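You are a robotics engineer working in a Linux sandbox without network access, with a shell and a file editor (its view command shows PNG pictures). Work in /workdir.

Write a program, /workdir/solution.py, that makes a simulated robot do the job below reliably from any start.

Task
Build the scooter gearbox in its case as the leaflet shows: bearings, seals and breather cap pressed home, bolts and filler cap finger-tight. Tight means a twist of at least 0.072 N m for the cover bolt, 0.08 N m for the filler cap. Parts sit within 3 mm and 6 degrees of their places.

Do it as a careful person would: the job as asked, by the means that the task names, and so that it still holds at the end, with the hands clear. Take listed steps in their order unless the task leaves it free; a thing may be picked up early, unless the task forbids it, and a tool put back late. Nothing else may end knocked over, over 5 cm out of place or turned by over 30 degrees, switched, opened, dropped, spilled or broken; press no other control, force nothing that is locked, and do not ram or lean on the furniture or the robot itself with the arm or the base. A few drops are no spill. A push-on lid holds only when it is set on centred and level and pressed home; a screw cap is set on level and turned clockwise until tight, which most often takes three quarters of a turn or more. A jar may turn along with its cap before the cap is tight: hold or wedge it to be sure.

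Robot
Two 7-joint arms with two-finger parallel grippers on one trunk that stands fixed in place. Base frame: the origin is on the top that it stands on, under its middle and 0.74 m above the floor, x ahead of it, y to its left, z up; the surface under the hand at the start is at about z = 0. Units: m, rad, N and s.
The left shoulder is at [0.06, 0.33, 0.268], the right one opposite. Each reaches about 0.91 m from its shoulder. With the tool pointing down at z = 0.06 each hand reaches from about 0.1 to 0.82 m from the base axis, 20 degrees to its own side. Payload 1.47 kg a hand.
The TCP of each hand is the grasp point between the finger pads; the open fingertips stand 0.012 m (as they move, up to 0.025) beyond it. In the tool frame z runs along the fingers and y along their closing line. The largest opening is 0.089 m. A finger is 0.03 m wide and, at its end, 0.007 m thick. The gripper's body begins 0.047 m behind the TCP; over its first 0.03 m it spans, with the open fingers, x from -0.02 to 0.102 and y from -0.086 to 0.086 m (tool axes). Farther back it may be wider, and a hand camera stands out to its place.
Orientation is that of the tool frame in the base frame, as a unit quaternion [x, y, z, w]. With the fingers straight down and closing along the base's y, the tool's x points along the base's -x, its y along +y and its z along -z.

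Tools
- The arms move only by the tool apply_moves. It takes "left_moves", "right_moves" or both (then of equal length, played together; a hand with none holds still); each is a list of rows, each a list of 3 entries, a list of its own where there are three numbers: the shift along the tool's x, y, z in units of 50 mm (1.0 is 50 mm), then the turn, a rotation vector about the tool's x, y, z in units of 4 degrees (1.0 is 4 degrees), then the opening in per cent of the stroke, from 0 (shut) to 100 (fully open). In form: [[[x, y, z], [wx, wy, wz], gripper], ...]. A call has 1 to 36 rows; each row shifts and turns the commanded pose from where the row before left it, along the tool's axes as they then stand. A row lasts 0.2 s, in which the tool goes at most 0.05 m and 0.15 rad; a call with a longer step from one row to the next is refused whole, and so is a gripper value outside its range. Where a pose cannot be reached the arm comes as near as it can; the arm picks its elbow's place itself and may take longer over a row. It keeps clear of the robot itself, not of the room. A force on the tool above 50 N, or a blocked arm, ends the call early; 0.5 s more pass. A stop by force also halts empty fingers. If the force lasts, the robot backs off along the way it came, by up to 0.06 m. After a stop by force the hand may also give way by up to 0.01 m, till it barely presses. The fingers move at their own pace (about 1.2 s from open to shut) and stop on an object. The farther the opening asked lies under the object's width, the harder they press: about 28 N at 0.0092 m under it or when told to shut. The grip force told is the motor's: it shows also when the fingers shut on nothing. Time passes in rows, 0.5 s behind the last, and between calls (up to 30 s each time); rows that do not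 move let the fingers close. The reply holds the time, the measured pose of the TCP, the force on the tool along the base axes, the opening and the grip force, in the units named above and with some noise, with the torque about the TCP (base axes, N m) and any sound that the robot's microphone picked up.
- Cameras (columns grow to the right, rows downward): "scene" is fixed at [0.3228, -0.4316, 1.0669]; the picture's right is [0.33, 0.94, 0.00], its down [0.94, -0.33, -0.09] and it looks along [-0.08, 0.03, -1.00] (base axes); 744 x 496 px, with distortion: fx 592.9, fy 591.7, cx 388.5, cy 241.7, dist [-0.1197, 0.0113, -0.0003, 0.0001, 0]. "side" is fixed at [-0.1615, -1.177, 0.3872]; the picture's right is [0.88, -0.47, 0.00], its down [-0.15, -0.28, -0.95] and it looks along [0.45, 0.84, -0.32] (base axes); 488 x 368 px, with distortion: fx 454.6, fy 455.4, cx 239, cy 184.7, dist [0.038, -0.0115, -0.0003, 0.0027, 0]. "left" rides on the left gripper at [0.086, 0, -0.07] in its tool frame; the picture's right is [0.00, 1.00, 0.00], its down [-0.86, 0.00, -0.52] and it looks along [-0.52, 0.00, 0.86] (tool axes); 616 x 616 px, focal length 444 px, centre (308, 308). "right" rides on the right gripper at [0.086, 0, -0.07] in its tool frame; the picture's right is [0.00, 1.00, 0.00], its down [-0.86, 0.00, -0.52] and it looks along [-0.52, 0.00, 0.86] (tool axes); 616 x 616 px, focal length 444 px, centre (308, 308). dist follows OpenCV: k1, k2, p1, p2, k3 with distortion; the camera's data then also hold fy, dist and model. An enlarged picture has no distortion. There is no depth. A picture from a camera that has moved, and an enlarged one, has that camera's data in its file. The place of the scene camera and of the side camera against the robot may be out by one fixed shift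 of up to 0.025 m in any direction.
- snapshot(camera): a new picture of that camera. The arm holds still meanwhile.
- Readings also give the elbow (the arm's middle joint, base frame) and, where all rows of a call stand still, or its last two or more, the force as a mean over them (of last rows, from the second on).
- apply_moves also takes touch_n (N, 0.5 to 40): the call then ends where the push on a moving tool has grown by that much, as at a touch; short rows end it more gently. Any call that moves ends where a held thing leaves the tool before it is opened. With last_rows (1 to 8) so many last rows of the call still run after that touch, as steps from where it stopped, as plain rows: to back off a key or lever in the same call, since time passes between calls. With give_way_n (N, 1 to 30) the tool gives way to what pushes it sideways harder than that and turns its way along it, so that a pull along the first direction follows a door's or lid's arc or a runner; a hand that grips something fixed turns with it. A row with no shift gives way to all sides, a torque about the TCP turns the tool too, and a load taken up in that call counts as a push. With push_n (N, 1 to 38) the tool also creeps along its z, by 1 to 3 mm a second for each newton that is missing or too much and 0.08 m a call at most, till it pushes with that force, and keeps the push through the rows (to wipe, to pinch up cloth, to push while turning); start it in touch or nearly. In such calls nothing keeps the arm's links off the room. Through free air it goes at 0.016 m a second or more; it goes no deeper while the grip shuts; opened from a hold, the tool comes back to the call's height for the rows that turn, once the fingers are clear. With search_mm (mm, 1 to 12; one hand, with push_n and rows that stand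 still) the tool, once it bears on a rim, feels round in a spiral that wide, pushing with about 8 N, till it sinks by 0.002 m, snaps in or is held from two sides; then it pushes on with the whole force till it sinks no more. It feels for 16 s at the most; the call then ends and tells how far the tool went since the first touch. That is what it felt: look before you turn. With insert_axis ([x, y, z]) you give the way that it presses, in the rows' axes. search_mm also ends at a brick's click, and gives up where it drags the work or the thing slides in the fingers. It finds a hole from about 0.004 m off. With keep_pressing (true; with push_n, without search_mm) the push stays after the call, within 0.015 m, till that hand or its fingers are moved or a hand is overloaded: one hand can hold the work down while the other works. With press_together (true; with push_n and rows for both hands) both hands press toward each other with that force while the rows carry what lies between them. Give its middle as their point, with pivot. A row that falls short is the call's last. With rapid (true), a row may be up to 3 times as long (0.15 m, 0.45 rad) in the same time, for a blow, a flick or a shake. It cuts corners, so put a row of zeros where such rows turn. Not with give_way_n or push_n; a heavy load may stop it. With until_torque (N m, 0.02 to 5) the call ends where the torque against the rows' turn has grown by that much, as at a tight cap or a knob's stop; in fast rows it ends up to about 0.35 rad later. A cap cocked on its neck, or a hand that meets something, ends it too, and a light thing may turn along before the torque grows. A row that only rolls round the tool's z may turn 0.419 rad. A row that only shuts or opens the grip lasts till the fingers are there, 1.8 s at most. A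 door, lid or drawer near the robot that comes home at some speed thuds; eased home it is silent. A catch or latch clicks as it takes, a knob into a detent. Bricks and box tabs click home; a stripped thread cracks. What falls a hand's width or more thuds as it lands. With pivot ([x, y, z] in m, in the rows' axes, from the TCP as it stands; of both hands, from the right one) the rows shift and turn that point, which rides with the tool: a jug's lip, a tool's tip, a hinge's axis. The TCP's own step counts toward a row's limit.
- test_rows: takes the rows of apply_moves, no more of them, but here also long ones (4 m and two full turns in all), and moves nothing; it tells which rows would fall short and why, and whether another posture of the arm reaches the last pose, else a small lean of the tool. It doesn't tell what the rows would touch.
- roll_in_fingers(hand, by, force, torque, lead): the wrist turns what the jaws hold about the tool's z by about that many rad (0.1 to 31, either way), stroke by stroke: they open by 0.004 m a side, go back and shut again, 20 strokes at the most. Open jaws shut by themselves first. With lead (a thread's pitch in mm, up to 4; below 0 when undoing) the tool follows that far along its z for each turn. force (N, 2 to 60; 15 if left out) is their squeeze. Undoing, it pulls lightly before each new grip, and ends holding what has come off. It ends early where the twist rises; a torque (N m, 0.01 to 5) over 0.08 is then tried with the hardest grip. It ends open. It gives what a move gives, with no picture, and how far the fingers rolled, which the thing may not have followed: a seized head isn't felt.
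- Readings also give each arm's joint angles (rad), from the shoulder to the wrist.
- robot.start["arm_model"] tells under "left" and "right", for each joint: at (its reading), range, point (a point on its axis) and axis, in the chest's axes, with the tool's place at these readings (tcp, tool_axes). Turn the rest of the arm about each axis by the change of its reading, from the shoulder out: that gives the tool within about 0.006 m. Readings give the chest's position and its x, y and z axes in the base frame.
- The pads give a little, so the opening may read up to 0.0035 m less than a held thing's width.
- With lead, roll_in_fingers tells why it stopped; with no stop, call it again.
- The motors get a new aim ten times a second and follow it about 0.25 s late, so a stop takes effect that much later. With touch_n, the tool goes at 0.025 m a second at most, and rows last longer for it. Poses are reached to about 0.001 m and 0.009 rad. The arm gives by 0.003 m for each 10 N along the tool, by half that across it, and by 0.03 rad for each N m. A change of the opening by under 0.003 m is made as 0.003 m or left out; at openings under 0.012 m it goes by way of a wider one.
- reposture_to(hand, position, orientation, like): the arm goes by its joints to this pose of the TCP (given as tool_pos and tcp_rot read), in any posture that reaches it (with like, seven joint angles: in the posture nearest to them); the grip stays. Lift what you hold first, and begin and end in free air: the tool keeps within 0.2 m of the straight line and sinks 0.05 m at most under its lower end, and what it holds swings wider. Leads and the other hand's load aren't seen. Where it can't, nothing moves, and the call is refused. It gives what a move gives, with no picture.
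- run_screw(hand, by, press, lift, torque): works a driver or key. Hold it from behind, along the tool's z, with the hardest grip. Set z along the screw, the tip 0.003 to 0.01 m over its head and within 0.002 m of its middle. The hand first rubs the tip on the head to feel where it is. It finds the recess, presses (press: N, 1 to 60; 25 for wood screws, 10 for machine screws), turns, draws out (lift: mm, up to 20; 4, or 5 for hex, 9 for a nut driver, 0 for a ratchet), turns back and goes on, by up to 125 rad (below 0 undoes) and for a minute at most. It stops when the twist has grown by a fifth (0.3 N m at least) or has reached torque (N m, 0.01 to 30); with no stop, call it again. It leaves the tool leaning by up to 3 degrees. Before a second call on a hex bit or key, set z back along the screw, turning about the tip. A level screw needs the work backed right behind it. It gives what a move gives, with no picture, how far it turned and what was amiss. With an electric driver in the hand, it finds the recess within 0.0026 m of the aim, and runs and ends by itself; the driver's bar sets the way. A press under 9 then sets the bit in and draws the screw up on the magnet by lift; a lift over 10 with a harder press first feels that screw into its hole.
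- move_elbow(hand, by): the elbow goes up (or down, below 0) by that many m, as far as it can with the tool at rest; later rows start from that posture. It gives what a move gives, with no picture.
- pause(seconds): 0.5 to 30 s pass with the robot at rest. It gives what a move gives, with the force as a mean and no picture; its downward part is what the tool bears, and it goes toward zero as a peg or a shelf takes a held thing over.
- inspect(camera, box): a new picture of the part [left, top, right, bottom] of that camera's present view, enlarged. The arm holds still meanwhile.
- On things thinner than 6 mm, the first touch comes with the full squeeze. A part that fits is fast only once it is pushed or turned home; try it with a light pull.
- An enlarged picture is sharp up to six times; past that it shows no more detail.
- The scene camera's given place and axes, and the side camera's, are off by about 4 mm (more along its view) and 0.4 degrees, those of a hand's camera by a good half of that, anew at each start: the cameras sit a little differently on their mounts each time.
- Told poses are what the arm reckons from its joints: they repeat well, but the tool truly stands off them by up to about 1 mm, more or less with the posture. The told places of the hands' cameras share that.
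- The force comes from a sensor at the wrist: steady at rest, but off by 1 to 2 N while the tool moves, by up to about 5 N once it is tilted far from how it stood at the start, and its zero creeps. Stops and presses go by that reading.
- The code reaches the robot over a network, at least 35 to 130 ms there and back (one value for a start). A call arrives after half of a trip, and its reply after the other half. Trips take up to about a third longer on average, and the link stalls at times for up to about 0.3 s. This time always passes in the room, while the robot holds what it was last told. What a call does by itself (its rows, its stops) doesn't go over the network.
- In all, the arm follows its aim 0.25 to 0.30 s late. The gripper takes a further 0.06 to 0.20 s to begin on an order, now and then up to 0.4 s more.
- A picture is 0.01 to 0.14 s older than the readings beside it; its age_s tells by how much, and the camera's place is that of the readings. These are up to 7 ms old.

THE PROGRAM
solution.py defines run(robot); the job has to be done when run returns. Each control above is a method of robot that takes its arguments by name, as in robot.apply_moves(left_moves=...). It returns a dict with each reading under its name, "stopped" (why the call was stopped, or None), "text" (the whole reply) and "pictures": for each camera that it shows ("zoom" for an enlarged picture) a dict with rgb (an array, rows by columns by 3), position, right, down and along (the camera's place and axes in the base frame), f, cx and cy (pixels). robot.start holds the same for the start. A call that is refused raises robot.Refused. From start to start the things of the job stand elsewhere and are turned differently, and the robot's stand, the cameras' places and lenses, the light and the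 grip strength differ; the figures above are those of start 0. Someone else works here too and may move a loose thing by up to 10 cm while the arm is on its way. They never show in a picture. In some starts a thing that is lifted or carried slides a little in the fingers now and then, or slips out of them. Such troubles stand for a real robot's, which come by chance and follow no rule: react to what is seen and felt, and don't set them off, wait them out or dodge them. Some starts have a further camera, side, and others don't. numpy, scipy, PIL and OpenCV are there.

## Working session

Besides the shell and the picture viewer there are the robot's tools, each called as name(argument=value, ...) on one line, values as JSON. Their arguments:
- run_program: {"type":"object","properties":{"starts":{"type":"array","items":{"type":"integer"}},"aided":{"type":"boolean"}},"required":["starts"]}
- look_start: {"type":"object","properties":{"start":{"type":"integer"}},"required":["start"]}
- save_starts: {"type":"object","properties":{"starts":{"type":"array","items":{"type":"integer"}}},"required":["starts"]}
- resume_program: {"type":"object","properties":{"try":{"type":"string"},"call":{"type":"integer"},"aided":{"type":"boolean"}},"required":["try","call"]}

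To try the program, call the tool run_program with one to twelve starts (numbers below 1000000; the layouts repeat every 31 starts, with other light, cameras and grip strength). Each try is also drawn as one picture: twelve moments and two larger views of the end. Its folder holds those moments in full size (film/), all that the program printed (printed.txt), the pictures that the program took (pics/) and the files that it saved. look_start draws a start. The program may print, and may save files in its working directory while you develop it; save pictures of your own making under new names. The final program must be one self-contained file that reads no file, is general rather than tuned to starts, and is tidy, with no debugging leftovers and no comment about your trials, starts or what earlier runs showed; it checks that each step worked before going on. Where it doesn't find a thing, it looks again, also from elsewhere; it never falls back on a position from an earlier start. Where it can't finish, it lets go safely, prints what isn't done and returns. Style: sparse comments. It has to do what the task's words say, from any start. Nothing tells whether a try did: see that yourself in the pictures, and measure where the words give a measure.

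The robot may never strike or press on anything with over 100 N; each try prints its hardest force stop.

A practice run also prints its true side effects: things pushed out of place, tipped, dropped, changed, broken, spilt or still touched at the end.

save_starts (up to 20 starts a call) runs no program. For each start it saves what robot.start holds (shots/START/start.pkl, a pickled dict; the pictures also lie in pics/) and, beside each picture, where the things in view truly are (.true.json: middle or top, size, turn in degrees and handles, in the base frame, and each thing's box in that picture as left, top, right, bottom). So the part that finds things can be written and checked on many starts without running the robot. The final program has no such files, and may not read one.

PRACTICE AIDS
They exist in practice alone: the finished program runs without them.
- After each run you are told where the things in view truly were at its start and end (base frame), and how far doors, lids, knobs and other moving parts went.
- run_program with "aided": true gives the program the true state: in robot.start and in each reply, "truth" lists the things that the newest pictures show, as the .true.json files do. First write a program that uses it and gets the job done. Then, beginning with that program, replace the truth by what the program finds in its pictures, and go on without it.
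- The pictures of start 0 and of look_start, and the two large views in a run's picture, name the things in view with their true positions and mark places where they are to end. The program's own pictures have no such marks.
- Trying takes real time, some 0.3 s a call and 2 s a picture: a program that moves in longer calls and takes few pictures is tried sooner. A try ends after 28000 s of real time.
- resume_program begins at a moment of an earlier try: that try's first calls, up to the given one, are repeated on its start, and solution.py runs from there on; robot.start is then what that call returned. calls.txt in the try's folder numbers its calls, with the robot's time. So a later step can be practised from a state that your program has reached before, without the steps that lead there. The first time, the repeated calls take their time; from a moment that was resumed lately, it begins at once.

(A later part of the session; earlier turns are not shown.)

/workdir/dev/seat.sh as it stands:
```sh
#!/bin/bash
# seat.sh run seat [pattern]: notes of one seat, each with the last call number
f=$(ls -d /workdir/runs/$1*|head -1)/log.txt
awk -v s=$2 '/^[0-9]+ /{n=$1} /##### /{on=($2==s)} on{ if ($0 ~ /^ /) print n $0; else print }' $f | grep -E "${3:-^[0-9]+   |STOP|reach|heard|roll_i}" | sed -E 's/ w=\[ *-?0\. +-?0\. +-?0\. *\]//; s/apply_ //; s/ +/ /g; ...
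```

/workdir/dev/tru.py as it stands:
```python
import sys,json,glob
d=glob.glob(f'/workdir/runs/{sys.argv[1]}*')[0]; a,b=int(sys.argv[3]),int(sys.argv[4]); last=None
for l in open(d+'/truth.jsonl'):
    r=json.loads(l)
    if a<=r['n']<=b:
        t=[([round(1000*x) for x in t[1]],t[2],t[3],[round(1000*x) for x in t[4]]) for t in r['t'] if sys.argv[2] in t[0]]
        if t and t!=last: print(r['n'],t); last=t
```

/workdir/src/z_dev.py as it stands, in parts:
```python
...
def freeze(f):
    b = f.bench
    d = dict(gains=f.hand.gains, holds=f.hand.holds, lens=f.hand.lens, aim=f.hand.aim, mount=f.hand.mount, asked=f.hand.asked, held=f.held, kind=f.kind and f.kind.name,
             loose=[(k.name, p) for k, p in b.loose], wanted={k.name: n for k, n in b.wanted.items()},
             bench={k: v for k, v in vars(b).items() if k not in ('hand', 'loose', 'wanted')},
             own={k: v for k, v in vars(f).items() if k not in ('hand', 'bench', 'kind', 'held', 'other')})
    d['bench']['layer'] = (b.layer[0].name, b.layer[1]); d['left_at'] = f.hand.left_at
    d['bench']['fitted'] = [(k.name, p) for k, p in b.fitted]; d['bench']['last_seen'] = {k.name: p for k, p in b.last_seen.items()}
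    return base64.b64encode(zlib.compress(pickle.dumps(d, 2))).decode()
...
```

run_program(starts=[650,666,700,715], aided=true)

```text
start 650: the program crashed; ended at 433 s after 256 calls; force stops 0; side effects: none; picture: runs/050_start650/film.png
truly, at the start (base frame, m): input shaft middle [0.399, -0.324, 0.047], turned -84.0 degrees; countershaft middle [0.408, -0.408, 0.032], turned -84.0 degrees; output shaft middle [0.417, -0.493, 0.052], turned -84.0 degrees; final gear middle [0.247, -0.643, 0.011], turned -86.0 degrees; thrust washer middle [0.379, -0.557, 0.015], turned -105.0 degrees; hollow dowel middle [0.098, -0.648, 0.009], turned -73.0 degrees; hollow dowel middle [0.384, -0.729, 0.009], turned -124.0 degrees; case gasket middle [0.35, -0.109, 0.013], turned -100.0 degrees; gearbox cover middle [0.126, -0.164, 0.009], turned -90.0 degrees; small ball bearing middle [0.11, -0.508, 0.005], turned -70.0 degrees; medium ball bearing middle [0.078, -0.594, 0.006], turned -109.0 degrees; large ball bearing middle [0.139, -0.758, 0.006], turned -92.0 degrees; cover bolt middle [0.428, -0.639, 0.018], turned -91.0 degrees; cover bolt middle [0.428, -0.675, 0.018], turned -91.0 degrees; cover bolt middle [0.427, -0.711, 0.018], turned -91.0 degrees; cover bolt middle [0.427, -0.747, 0.018], turned -91.0 degrees
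truly, at the end (base frame, m): input shaft middle [0.399, -0.324, 0.047], turned -84.0 degrees; countershaft middle [0.408, -0.408, 0.032], turned -84.0 degrees; output shaft middle [0.417, -0.493, 0.052], turned -84.0 degrees; final gear middle [0.247, -0.643, 0.011], turned -86.0 degrees; thrust washer middle [0.379, -0.557, 0.015], turned -105.0 degrees; hollow dowel middle [0.098, -0.648, 0.009], turned -73.0 degrees; hollow dowel middle [0.384, -0.729, 0.009], turned -124.0 degrees; case gasket middle [0.35, -0.109, 0.013], turned -100.0 degrees; gearbox cover middle [0.126, -0.164, 0.009], turned -90.0 degrees; small ball bearing middle [0.24, -0.373, 0.021], turned 8.0 degrees; medium ball bearing middle [0.078, -0.594, 0.006], turned -109.0 degrees; large ball bearing middle [0.139, -0.758, 0.006], turned -92.0 degrees; cover bolt middle [0.428, -0.639, 0.018], turned -91.0 degrees; cover bolt middle [0.428, -0.675, 0.018], turned -91.0 degrees; cover bolt middle [0.427, -0.711, 0.018], turned -91.0 degrees; cover bolt middle [0.427, -0.747, 0.018], turned -91.0 degrees
Traceback (most recent call last):
  File "solution.py", line 1995, in run
    mark(f, f's{n + 1}')
    ~~~~^^^^^^^^^^^^^^^^
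  File "solution.py", line 1904, in mark
    with open('state.jsonl', 'a') as o: o.write(json.dumps(dict(name=name, call=f.hand.robot.n, state=freeze(f))) + '\n')
                                                                                                      ~~~~~~^^^
  File "solution.py", line 1887, in freeze
    return base64.b64encode(zlib.compress(pickle.dumps(d, 2))).decode()
                                          ~~~~~~~~~~~~^^^^^^
_pickle.PicklingError: Can't pickle <class '<run_path>.Kind'>: import of module '<run_path>' failed

start 666: the program crashed; ended at 217 s after 136 calls; force stops 0; side effects: none; picture: runs/050_start666/film.png
truly, at the start (base frame, m): input shaft middle [0.368, -0.35, 0.047], turned -74.0 degrees; countershaft middle [0.391, -0.432, 0.032], turned -74.0 degrees; output shaft middle [0.414, -0.514, 0.052], turned -74.0 degrees; final gear middle [0.263, -0.64, 0.011], turned -99.0 degrees; thrust washer middle [0.413, -0.604, 0.015], turned -98.0 degrees; hollow dowel middle [0.204, -0.751, 0.009], turned -95.0 degrees; hollow dowel middle [0.194, -0.685, 0.009], turned -97.0 degrees; case gasket middle [0.428, -0.157, 0.013], turned -89.0 degrees; gearbox cover middle [0.189, -0.152, 0.009], turned -89.0 degrees; small ball bearing middle [0.123, -0.571, 0.005], turned -79.0 degrees; medium ball bearing middle [0.149, -0.686, 0.006], turned -111.0 degrees; large ball bearing middle [0.125, -0.755, 0.006], turned -89.0 degrees; cover bolt middle [0.401, -0.666, 0.018], turned -87.0 degrees; cover bolt middle [0.403, -0.702, 0.018], turned -87.0 degrees; cover bolt middle [0.405, -0.738, 0.018], turned -87.0 degrees; cover bolt middle [0.407, -0.774, 0.018], turned -87.0 degrees
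truly, at the end (base frame, m): input shaft middle [0.368, -0.35, 0.047], turned -74.0 degrees; countershaft middle [0.391, -0.432, 0.032], turned -74.0 degrees; output shaft middle [0.414, -0.514, 0.052], turned -74.0 degrees; final gear middle [0.263, -0.64, 0.011], turned -99.0 degrees; thrust washer middle [0.413, -0.604, 0.015], turned -98.0 degrees; hollow dowel middle [0.204, -0.751, 0.009], turned -95.0 degrees; hollow dowel middle [0.194, -0.685, 0.009], turned -97.0 degrees; case gasket middle [0.428, -0.157, 0.013], turned -89.0 degrees; gearbox cover middle [0.189, -0.152, 0.009], turned -89.0 degrees; small ball bearing middle [0.24, -0.373, 0.021], turned 2.0 degrees; medium ball bearing middle [0.149, -0.686, 0.006], turned -111.0 degrees; large ball bearing middle [0.125, -0.755, 0.006], turned -89.0 degrees; cover bolt middle [0.401, -0.666, 0.018], turned -87.0 degrees; cover bolt middle [0.403, -0.702, 0.018], turned -87.0 degrees; cover bolt middle [0.405, -0.738, 0.018], turned -87.0 degrees; cover bolt middle [0.407, -0.774, 0.018], turned -87.0 degrees
Traceback (most recent call last):
  File "solution.py", line 1995, in run
    mark(f, f's{n + 1}')
    ~~~~^^^^^^^^^^^^^^^^
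  File "solution.py", line 1904, in mark
    with open('state.jsonl', 'a') as o: o.write(json.dumps(dict(name=name, call=f.hand.robot.n, state=freeze(f))) + '\n')
                                                                                                      ~~~~~~^^^
  File "solution.py", line 1887, in freeze
    return base64.b64encode(zlib.compress(pickle.dumps(d, 2))).decode()
                                          ~~~~~~~~~~~~^^^^^^
_pickle.PicklingError: Can't pickle <class '<run_path>.Kind'>: import of module '<run_path>' failed

start 700: the program crashed; ended at 140 s after 88 calls; force stops 0; side effects: none; picture: runs/050_start700/film.png
truly, at the start (base frame, m): input shaft middle [0.414, -0.335, 0.047], turned -84.0 degrees; countershaft middle [0.423, -0.42, 0.032], turned -84.0 degrees; output shaft middle [0.432, -0.504, 0.052], turned -84.0 degrees; final gear middle [0.261, -0.612, 0.011], turned -82.0 degrees; thrust washer middle [0.385, -0.567, 0.015], turned -101.0 degrees; hollow dowel middle [0.181, -0.723, 0.009], turned -65.0 degrees; hollow dowel middle [0.289, -0.737, 0.009], turned -115.0 degrees; case gasket middle [0.377, -0.153, 0.013], turned -93.0 degrees; gearbox cover middle [0.138, -0.153, 0.009], turned -86.0 degrees; small ball bearing middle [0.092, -0.564, 0.005], turned -121.0 degrees; medium ball bearing middle [0.068, -0.662, 0.006], turned -88.0 degrees; large ball bearing middle [0.129, -0.768, 0.006], turned -87.0 degrees; cover bolt middle [0.435, -0.631, 0.018], turned -103.0 degrees; cover bolt middle [0.427, -0.666, 0.018], turned -103.0 degrees; cover bolt middle [0.419, -0.701, 0.018], turned -103.0 degrees; cover bolt middle [0.41, -0.736, 0.018], turned -103.0 degrees
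truly, at the end (base frame, m): input shaft middle [0.414, -0.335, 0.047], turned -84.0 degrees; countershaft middle [0.423, -0.42, 0.032], turned -84.0 degrees; output shaft middle [0.432, -0.504, 0.052], turned -84.0 degrees; final gear middle [0.261, -0.612, 0.011], turned -82.0 degrees; thrust washer middle [0.385, -0.567, 0.015], turned -101.0 degrees; hollow dowel middle [0.181, -0.723, 0.009], turned -65.0 degrees; hollow dowel middle [0.289, -0.737, 0.009], turned -115.0 degrees; case gasket middle [0.377, -0.153, 0.013], turned -93.0 degrees; gearbox cover middle [0.138, -0.153, 0.009], turned -86.0 degrees; small ball bearing middle [0.24, -0.373, 0.021], turned -52.0 degrees; medium ball bearing middle [0.068, -0.662, 0.006], turned -88.0 degrees; large ball bearing middle [0.129, -0.768, 0.006], turned -87.0 degrees; cover bolt middle [0.435, -0.631, 0.018], turned -103.0 degrees; cover bolt middle [0.427, -0.666, 0.018], turned -103.0 degrees; cover bolt middle [0.419, -0.701, 0.018], turned -103.0 degrees; cover bolt middle [0.41, -0.736, 0.018], turned -103.0 degrees
Traceback (most recent call last):
  File "solution.py", line 1995, in run
    mark(f, f's{n + 1}')
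    ~~~~^^^^^^^^^^^^^^^^
  File "solution.py", line 1904, in mark
    with open('state.jsonl', 'a') as o: o.write(json.dumps(dict(name=name, call=f.hand.robot.n, state=freeze(f))) + '\n')
                                                                                                      ~~~~~~^^^
  File "solution.py", line 1887, in freeze
    return base64.b64encode(zlib.compress(pickle.dumps(d, 2))).decode()
                                          ~~~~~~~~~~~~^^^^^^
_pickle.PicklingError: Can't pickle <class '<run_path>.Kind'>: import of module '<run_path>' failed

start 715: the program crashed; ended at 135 s after 86 calls; force stops 0; side effects: none; picture: runs/050_start715/film.png
truly, at the start (base frame, m): input shaft middle [0.431, -0.323, 0.047], turned -94.0 degrees; countershaft middle [0.426, -0.408, 0.032], turned -94.0 degrees; output shaft middle [0.421, -0.493, 0.052], turned -94.0 degrees; final gear middle [0.282, -0.614, 0.011], turned -94.0 degrees; thrust washer middle [0.381, -0.594, 0.015], turned -106.0 degrees; hollow dowel middle [0.351, -0.709, 0.009], turned -114.0 degrees; hollow dowel middle [0.199, -0.616, 0.009], turned -100.0 degrees; case gasket middle [0.425, -0.152, 0.013], turned -99.0 degrees; gearbox cover middle [0.231, -0.172, 0.009], turned -77.0 degrees; small ball bearing middle [0.144, -0.549, 0.005], turned -108.0 degrees; medium ball bearing middle [0.18, -0.696, 0.006], turned -82.0 degrees; large ball bearing middle [0.123, -0.65, 0.006], turned -89.0 degrees; cover bolt middle [0.494, -0.611, 0.018], turned -101.0 degrees; cover bolt middle [0.487, -0.647, 0.018], turned -101.0 degrees; cover bolt middle [0.479, -0.682, 0.018], turned -101.0 degrees; cover bolt middle [0.472, -0.717, 0.018], turned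 -101.0 degrees
truly, at the end (base frame, m): input shaft middle [0.431, -0.323, 0.047], turned -94.0 degrees; countershaft middle [0.426, -0.408, 0.032], turned -94.0 degrees; output shaft middle [0.421, -0.493, 0.052], turned -94.0 degrees; final gear middle [0.282, -0.614, 0.011], turned -94.0 degrees; thrust washer middle [0.381, -0.594, 0.015], turned -106.0 degrees; hollow dowel middle [0.351, -0.709, 0.009], turned -114.0 degrees; hollow dowel middle [0.199, -0.616, 0.009], turned -100.0 degrees; case gasket middle [0.425, -0.152, 0.013], turned -99.0 degrees; gearbox cover middle [0.231, -0.172, 0.009], turned -77.0 degrees; small ball bearing middle [0.29, -0.373, 0.021], turned -48.0 degrees; medium ball bearing middle [0.18, -0.696, 0.006], turned -82.0 degrees; large ball bearing middle [0.123, -0.65, 0.006], turned -89.0 degrees; cover bolt middle [0.494, -0.611, 0.018], turned -101.0 degrees; cover bolt middle [0.487, -0.647, 0.018], turned -101.0 degrees; cover bolt middle [0.479, -0.682, 0.018], turned -101.0 degrees; cover bolt middle [0.472, -0.717, 0.018], turned -101.0 degrees
Traceback (most recent call last):
  File "solution.py", line 1995, in run
    mark(f, f's{n + 1}')
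    ~~~~^^^^^^^^^^^^^^^^
  File "solution.py", line 1904, in mark
    with open('state.jsonl', 'a') as o: o.write(json.dumps(dict(name=name, call=f.hand.robot.n, state=freeze(f))) + '\n')
                                                                                                      ~~~~~~^^^
  File "solution.py", line 1887, in freeze
    return base64.b64encode(zlib.compress(pickle.dumps(d, 2))).decode()
                                          ~~~~~~~~~~~~^^^^^^
_pickle.PicklingError: Can't pickle <class '<run_path>.Kind'>: import of module '<run_path>' failed
```

```bash
cd /workdir; sed -i "s/if k not in ('hand', 'loose', 'wanted')}/if k not in ('hand', 'loose', 'wanted', 'tried')}/" src/z_dev.py; python dev/sum.py 050; dev/seat.sh 050_start650 0 'DROP|found|second|TROUBLE|sighting.* 0\.[4-9][0-9]/' | cut -c1-130; python dev/tru.py 050_start650 'small ball' 60 256; grep -h missing runs/050*/log.txt
```

```text
650 0 small bearing 8 52+204 slip (110,-505,7|10) gone (110,-505,7|10) gone (110,-505,9|15) gone (110,-505,6|3) right (80,-700,5|0)  
666 0 small bearing 6 52+84 slip (123,-571,6|3)  
52 found [109.32 -511.38 5. ] 0.00
66 DROPPED [109.62 -507.56 53.97]
67 TROUBLE the part slipped out of the fingers
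76 sighting [110.78 -504.15 5. ] 0.90/9 0.89/9 0.75/12
77 sighting [104.91 -518.4 5. ] 0.90/10 0.74/12 0.71/13
78 sighting [120.83 -516.72 5. ] 0.89/10 0.71/13 0.66/17
79 sighting [94.01 -495.77 5. ] 0.90/10 0.89/9 0.69/5
80 sighting [118.32 -487.38 5. ] 0.91/10 0.90/10 0.74/11
84 second [110.36 -504.98 2.95] 0.91 3.98
88 sighting [110.36 -505.81 5. ] 0.91/9 0.72/16 0.67/29
89 sighting [122.09 -515.03 5. ] 0.90/9 0.71/16 0.69/20
92 second [109.82 -505.21 5.3 ] 0.74 9.56
92 found [109.82 -505.21 7.43] 9.56
98 TROUBLE the small bearing is no longer where it was
107 sighting [110.18 -505.12 5. ] 0.90/10 0.75/12 0.69/17
108 sighting [104.31 -518.53 5. ] 0.90/10 0.69/17 0.66/17
109 sighting [118.56 -518.53 5. ] 0.90/10 0.67/19 0.65/17
110 sighting [93.42 -504.28 29. ] 0.91/3 0.91/6 0.91/7
111 sighting [116.05 -486.68 5. ] 0.90/10 0.90/9 0.68/5
115 second [109.89 -504.83 3.46] 0.89 8.33
119 sighting [109.89 -505.67 5. ] 0.90/9 0.73/14 0.73/13
120 sighting [121.63 -515.73 5. ] 0.90/9 0.73/13 0.64/16
123 second [109.96 -505.23 5.95] 0.76 9.59
123 found [109.96 -505.23 7.43] 9.59
129 TROUBLE the small bearing is no longer where it was
138 sighting [109.44 -504.32 5. ] 0.91/10 0.90/9 0.90/9
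139 sighting [102.73 -521.93 5. ] 0.90/9 0.89/9 0.65/8
140 sighting [122.01 -514.38 5. ] 0.89/9 0.88/9 0.72/13
141 sighting [116.98 -486.72 5. ] 0.90/9 0.90/9 0.89/9
142 sighting [91. -498.46 5. ] 0.90/5 0.90/9 0.89/9
146 second [109.7 -504.79 4.74] 0.88 8.18
150 sighting [109.7 -505.63 5. ] 0.90/9 0.74/13 0.70/19
151 sighting [120.59 -517.37 5. ] 0.90/9 0.70/17 0.67/18
154 second [110.3 -505.08 4.88] 0.67 15.44
154 found [110.3 -505.08 8.82] 15.44
160 TROUBLE the small bearing is no longer where it was
169 sighting [110.09 -504.72 5. ] 0.90/10 0.84/10 0.68/18
170 sighting [106.74 -518.97 5. ] 0.90/10 0.90/10 0.66/18
171 sighting [120.15 -516.45 5. ] 0.90/10 0.90/9 0.73/12
172 sighting [94.16 -502.21 29. ] 0.91/10 0.91/6 0.91/7
173 sighting [115.96 -486.28 5. ] 0.90/10 0.89/9 0.69/5
177 second [109.89 -504.39 4.61] 0.72 9.96
181 sighting [109.89 -504.39 5. ] 0.91/9 0.90/9 0.71/6
182 sighting [120.79 -516.96 5. ] 0.91/9 0.70/16 0.68/19
185 second [110.34 -505.33 4.77] 0.90 3.44
185 found [110.34 -505.33 5.89] 3.44
218 TROUBLE the small bearing had to be set right
219 found [80. -700. 5.] 0.00
60 [([110, -508, 5], -70.0, 0, [0, 10])]
64 [([110, -507, 5], -70.0, 0, [0, 10])]
75 [([110, -506, 5], -73.0, 0, [0, 10])]
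225 [([80, -700, 5], -63.0, 0, [0, 10])]
232 [([240, -373, 85], 7.0, 1, [80, 90])]
233 [([241, -373, 85], 7.0, 1, [80, 90])]
235 [([240, -372, 35], 7.0, 0, [30, 40])]
236 [([239, -372, 35], 7.0, 0, [30, 40])]
255 [([240, -373, 21], 8.0, 0, [16, 26])]
   missing [] [1.02 1.   0.97]
   missing [] [1.02 1.   0.97]
   missing [] [1.04 1.   0.95]
   missing [] [1.07 1.   0.92]
```

```bash
cd /workdir && ls && wc -l src/*.py && cat src/a_head.py src/b_parts.py
```

```text
dev
pics
runs
shots
solution.py
src
src_old
start0
   83 src/a_head.py
  207 src/b_parts.py
  341 src/c_vision.py
  276 src/d_hand.py
  273 src/e_bench.py
  637 src/f_job.py
   20 src/g_run.py
  119 src/z_dev.py
 1956 total
"""Builds the scooter gearbox with the right hand, in the order of the leaflet.

Lengths are in mm and angles in rad. Poses are 4 x 4 matrices in the robot's base frame.
"""
from contextlib import suppress
from dataclasses import dataclass, replace
from functools import cache, cached_property, partial
from itertools import combinations, permutations, product

import cv2
import numpy as np
from scipy import ndimage
from scipy.optimize import least_squares
from scipy.spatial.distance import cdist
from scipy.spatial.transform import Rotation

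DEG = np.pi / 180


class Trouble(Exception):
    """A step did not work this time."""


class OutOfReach(Trouble):
    """The arm fell short of a pose."""


class GiveUp(Exception):
    """The job cannot go on."""


# Poses

def pose(xyz=(0, 0, 0), turn=(0, 0, 0)):
    matrix = np.eye(4)
    matrix[:3, :3] = Rotation.from_rotvec(turn).as_matrix()
    matrix[:3, 3] = xyz
    return matrix


def level(x, y, z, yaw=0.0):
    return pose((x, y, z), (0, 0, yaw))


def upright(x, y, z, yaw, pitch=0.0):
    """Tool pose with the fingers down; the camera looks towards the bearing yaw."""
    return level(x, y, z, yaw) @ pose(turn=(0, np.pi - pitch, 0))


def carry(matrix, points):
    return np.asarray(points, float) @ matrix[:3, :3].T + matrix[:3, 3]


def inverse(matrix):
    return np.linalg.inv(matrix)


def turn_of(matrix):
    return Rotation.from_matrix(matrix[:3, :3]).as_rotvec()


def yaw_of(matrix):
    return np.arctan2(-matrix[0, 1], matrix[1, 1])


def tilt_of(matrix):
    return np.arccos(np.clip(matrix[2, 2], -1, 1))


def apart(a, b, lever):
    """How far two poses differ, with their turn measured at the end of a lever."""
    change = inverse(a) @ b
    return float(np.linalg.norm([*change[:3, 3], *(lever * turn_of(change))]))


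def wrap(angle, period=2 * np.pi):
    return (angle + period / 2) % period - period / 2


def distance(a, b):
    return float(np.hypot(a[0] - b[0], a[1] - b[1]))


# Shapes. An edge point is x, y, z, its outward normal, and the side from which it shows (0: any, 1: near, -1: far).

def circle(radius, z, x=0.0, y=0.0, side=0):
    angles = np.linspace(0, 2 * np.pi, int(np.clip(5 * radius, 24, 80)), endpoint=False)
    c, s = np.cos(angles), np.sin(angles)
    return np.c_[x + radius * c, y + radius * s, z + 0 * c, c, s, side + 0 * c]


def rings(z, *radii):
    return np.vstack([circle(radius, z) for radius in radii])


def moved(edges, by):
    return np.c_[carry(by, edges[:, :3]), edges[:, 3:5] @ by[:2, :2].T, edges[:, 5]]


def repeated(edges, count):
    return np.vstack([moved(edges, level(0, 0, 0, 2 * np.pi * i / count)) for i in range(count)])


def straight(x, y_from, y_to, z):
    return np.linspace((x, y_from, z, 1, 0, 0), (x, y_to, z, 1, 0, 0), 8)


def within(profile, points, depth):
    """Which points lie that deep in a turned body."""
    radii, heights = np.transpose(profile)
    return np.hypot(points[..., 0], points[..., 1]) < np.interp(-points[..., 2], -heights, radii, 0, 0) - depth


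def silhouette(profile, eye):
    """The edges of a turned body that show from a point in its own frame; those along its axis have no normal."""
    edges = [circle(*corner) for corner in profile]
    for (radius, top), (_, foot) in zip(profile, profile[1:]):
        if top - foot > 3 and np.hypot(*eye[:2]) > 2 * radius:
            for side in (1, -1):
                angle = np.arctan2(eye[1], eye[0]) + side * np.arccos(radius / np.hypot(*eye[:2]))
                ends = [(radius * np.cos(angle), radius * np.sin(angle), z, 0, 0, 0) for z in (top - 0.5, foot + 0.5)]
                edges.append(np.linspace(*ends, int(1.5 * (top - foot))))
    edges = np.vstack(edges)
    steps = np.geomspace(1, 4 * max(profile)[0], 16)[:, None] * eye / np.linalg.norm(eye)
    return edges[~within(profile, edges[:, None, :3] + steps, 0.2).any(1)]


# The case, its gasket and its cover share one plan, with x towards the output shaft.
INPUT, COUNTER, OUTPUT = (-57.8, 0.0), (-7.6, 0.0), (46.6, 0.0)
BOLT_HOLES = ((-87.55, -35.33), (87.55, 45.47), (87.55, -45.47), (-87.55, 35.33))
DOWEL_HOLES = ((-17.87, 58.3), (44.5, -61.25))
NIPPLE, FILLER_HOLE = (6.35, 34.13), (8.4, -34.14)
CAVITY = ((INPUT, 33.05), (COUNTER, 46.1), (OUTPUT, 48.05))
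WALL, LUG = 6.15, 11.13


def beyond_cavity(points):
    angles = np.linspace(0, 2 * np.pi, 180, endpoint=False)
    normals = np.c_[np.cos(angles), np.sin(angles)]
    support = np.max([normals @ centre + radius for centre, radius in CAVITY], 0)
    return (np.asarray(points)[..., :2] @ normals.T - support).max(-1)


def contour(grown, z):
    """The cavity's outline, grown outwards."""
    corners = np.vstack([circle(radius + grown, 0, *centre)[:, :2] for centre, radius in CAVITY])
    hull = cv2.convexHull(corners.astype(np.float32))[:, 0].astype(float)
    loop = np.vstack([hull, hull[:1]])
    run = np.r_[0, np.cumsum(np.linalg.norm(np.diff(loop, axis=0), axis=1))]
    at = np.arange(0, run[-1], 2.5)
    x, y = (np.interp(at, run, loop[:, i]) for i in (0, 1))
    normal = np.c_[np.roll(y, -1) - np.roll(y, 1), np.roll(x, 1) - np.roll(x, -1)]
    return np.c_[x, y, z + 0 * x, normal / np.linalg.norm(normal, axis=1, keepdims=True), 0 * x]


def flange(z, bolt_radius, dowel_radius, hollow):
    outer = contour(WALL, z)
    edges = [contour(0, z)] if hollow else []
    for centre in BOLT_HOLES + DOWEL_HOLES:
        lug = circle(LUG, z, *centre)
        outer = outer[np.linalg.norm(outer[:, :2] - centre, axis=1) > LUG + 1]
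        edges += [lug[beyond_cavity(lug) > WALL + 1],
                  circle(bolt_radius if centre in BOLT_HOLES else dowel_radius, z, *centre)]
    return np.vstack(edges + [outer])


# Tints as log(red / green) and log(green / blue) with their spreads, then brightness against the surroundings.
TINTS = {
    "table": (0.24, 0.26, 0.10, 0.20, 0.0, 9.0),
    "wood": (0.23, 0.35, 0.13, 0.20, 0.0, 9.0),
    "grey": (0.04, 0.02, 0.12, 0.18, 0.0, 9.0),
    "steel": (0.07, 0.05, 0.15, 0.2, 0.0, 9.0),
    "bright": (0.04, 0.03, 0.13, 0.20, 0.9, 9.0),
    "dark": (0.03, 0.0, 0.12, 0.18, 0.0, 0.95),
    "hole": (0.17, 0.14, 0.18, 0.24, 0.0, 1.0),
    "blue": (-0.32, -0.42, 0.25, 0.25, 0.0, 9.0),
    "red": (0.78, 0.10, 0.22, 0.15, 0.0, 9.0),
    "brown": (0.47, 0.17, 0.12, 0.13, 0.0, 9.0),
    "orange": (0.57, 0.64, 0.20, 0.36, 0.0, 9.0),
    "yellow": (0.18, 0.64, 0.16, 0.20, 0.0, 9.0),
    "green": (-0.34, 0.27, 0.20, 0.20, 0.0, 9.0),
}


@dataclass(frozen=True, eq=False)
class Kind:
    """A kind of part; its frame lies in the middle of its top face.

    It is searched for by its rims and by the tints at its probes, and measured by its edges, which repeat
    with the period. It lies raised above the table if it comes on a stand. The search ignores finer detail.
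    When it has fallen it is known by its profile (radius, z) and its skin, tilted by up to topple degrees.
    """
    name: str
    height: float
    radius: float
    rims: np.ndarray
    probes: tuple
    edges: np.ndarray
    period: float = 0.0
    raised: float = 0.0
    detail: float = 0.2
    profile: tuple = ()
    skin: tuple = ()
    topple: float = 180.0

    @cached_property
    def fallen(self):
        return replace(self, probes=self.skin, edges=partial(silhouette, self.profile)) if self.profile else self

    @property
    def top(self):
        return self.height + self.raised

    @property
    def size(self):
        return float(np.hypot(self.radius, self.height / 2))

    def middle(self, place):
        return carry(place, (0, 0, -self.height / 2))


def core(tint, radius, length):
    return (tint, np.vstack([circle(radius, z) for z in np.linspace(-0.1, -0.9, 5) * length])),


def ring_part(name, height, radius, radii, *probes):
    probes = tuple((tint, circle(at, 0)) for tint, at in probes)
    upper = [(at, 0) for at in radii] + [(radius, radii[-1] - radius)]
    return Kind(name, height, radius, rings(0, *radii), (*probes, ("table", circle(radius + 5, -height / 2))),
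                rings(0, *radii), profile=(*upper, *((at, -height - z) for at, z in upper[::-1])), skin=probes, topple=90)


def shaft(name, height, radius, steps, *profile):
    probes = (("bright", circle(3.0, 0)), ("grey", circle(radius - 2, 24 - height, side=1)),
              ("wood", circle(17, 10 - height, side=1)))
    edges = np.vstack([circle(*profile[0])] + [circle(*profile[step], side=1) for step in steps])
    return Kind(name, height, radius, circle(*profile[0]), probes, edges, raised=6, profile=profile,
                skin=core("steel", 4, height))


def gear(name, height, radius, hub, recess, hole, raised, *profile):
    probes = (("grey", circle(hub[-1] - 2.5, 0)), ("grey", circle(recess[0] + 2, recess[1])))
    edges = np.vstack([rings(0, *hub), repeated(circle(*hole), 6)])
    return Kind(name, height, radius, np.vstack([rings(0, *hub), circle(*recess)]), probes, edges, 60 * DEG, raised,
                profile=(*((at, 0) for at in hub), *profile), skin=probes, topple=45)


def flange_part(name, height, holes, hollow, tint, raised=0.0, more=np.zeros((0, 6))):
    edges = flange(0, *holes, hollow)
    return Kind(name, height, 105, edges, ((tint, contour(3, 0)),), np.vstack([edges, more]), 360 * DEG, raised)


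LARGE_BEARING = ring_part("large bearing", 12, 20, (9.16, 11.16, 17.34, 19.06), ("dark", 14.2), ("bright", 10.2))
MEDIUM_BEARING = ring_part("medium bearing", 11, 17.5, (8.16, 10.16, 14.86, 16.58), ("blue", 12.5))
SMALL_BEARING = ring_part("small bearing", 10, 16, (6.7, 8.66, 13.38, 15.04), ("red", 11))
DOWEL = replace(ring_part("dowel", 18, 6, (3.94, 5.14), ("bright", 4.6), ("hole", 1.5)), skin=core("steel", 4.6, 18))
OUTPUT_SEAL = ring_part("output seal", 9, 16, (8.6, 15.24), ("dark", 10.2), ("dark", 13.5))
INPUT_SEAL = ring_part("input seal", 9, 13, (7.76, 12.12), ("brown", 10))
BREATHER = replace(ring_part("breather cap", 15, 7.5, (5.5,), ("dark", 1.5), ("dark", 4.6)),
                   rims=np.vstack([circle(5.5, 0), circle(7.5, -2)]),
                   edges=np.vstack([circle(5.5, 0), circle(7.5, -2), circle(7.5, -15, side=1)]),
                   profile=((5.5, 0), (7.5, -2), (7.5, -15), (4.3, -15)), skin=core("dark", 5, 15), topple=180)
FLUTE = np.array([(12.52, 0, 0, 1, 0, 0), (11.13, 1.96, 0, 0.985, 0.174, 0),
                  (11.85, 1.13, 0, 0.62, 0.78, 0), (11.85, -1.13, 0, 0.62, -0.78, 0)])
FILLER = replace(ring_part("filler cap", 21, 12.5, (11.9,), ("orange", 3), ("orange", 9)),
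                 edges=repeated(FLUTE, 18), period=20 * DEG, detail=0.9, skin=core("orange", 4, 21), topple=180,
                 profile=((12.3, 0), (12.3, -13.5), (5.7, -13.5), (5.7, -20.5)))
OUTPUT_SHAFT = shaft("output shaft", 92, 12, (4, 5, 6), (6.22, 0), (8.3, -2), (8.3, -48), (9.73, -50), (9.73, -68.85),
                     (11.97, -68.85), (11.97, -83.7), (7.3, -83.7), (7.3, -91.5))
INPUT_SHAFT = shaft("input shaft", 82, 10.5, (2,), (5.54, 0), (7.35, -1.8), (7.35, -57), (10.5, -57), (10.5, -73.6),
                    (4.8, -73.6), (4.8, -81.5))
COUNTERSHAFT = gear("countershaft", 52, 39, (5.52,), (31.9, -31), (4.95, -33.45, 21.97), 6, (7.35, -1.8), (7.35, -13),
                    (14, -13), (14, -31), (31.9, -31), (38, -31), (38, -43.5), (6.3, -43.5), (6.3, -52))
FINAL_GEAR = gear("final gear", 22, 43, (9.87, 15.02), (34.85, -10), (5.93, -12.55, 24.95), 0, (15.02, -10),
                  (34.85, -10), (42, -10), (42, -22))
WASHER = Kind("thrust washer", 2, 13, rings(0, 7.7, 13), (("yellow", circle(10.3, 0)), ("hole", circle(3, 0))),
              rings(0, 7.7, 13), raised=14, profile=((7.7, 0), (13, 0), (13, -2)), skin=(("yellow", circle(10.3, 0)),),
              topple=60)
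RAILS = repeated(np.vstack([straight(x, side * 13, side * 19, -2) for x in (7, 11.2) for side in (1, -1)]), 2)
BOLT = Kind("bolt", 36, 8.5, circle(6.8, 0), (("yellow", circle(4, 0)), ("yellow", circle(7, -9))),
            np.vstack([repeated(straight(6.07, -2.6, 2.6, 0), 6), circle(8.47, -9.34, side=1),
                       circle(8.47, -10.26, side=1), circle(3.8, -33.6, side=1)]), 60 * DEG,
            profile=((6.5, 0), (6.5, -9.3), (8.47, -9.8), (3.9, -10.3), (3.9, -35)), skin=core("yellow", 2, 36))
CASE = flange_part("case", 63.7, (4.0, 5.97), True, "grey")
GASKET = flange_part("gasket", 1.2, (4.57, 6.37), True, "green", 12)
COVER = flange_part("cover", 6, (4.4, 6.2), False, "grey", more=np.vstack(
    [circle(radius, 12, *centre) for centre, radii in ((INPUT, (13.17, 18.1)), (OUTPUT, (16.19, 21.12)))
     for radius in radii] + [circle(6.08, 3, *FILLER_HOLE)]))
```

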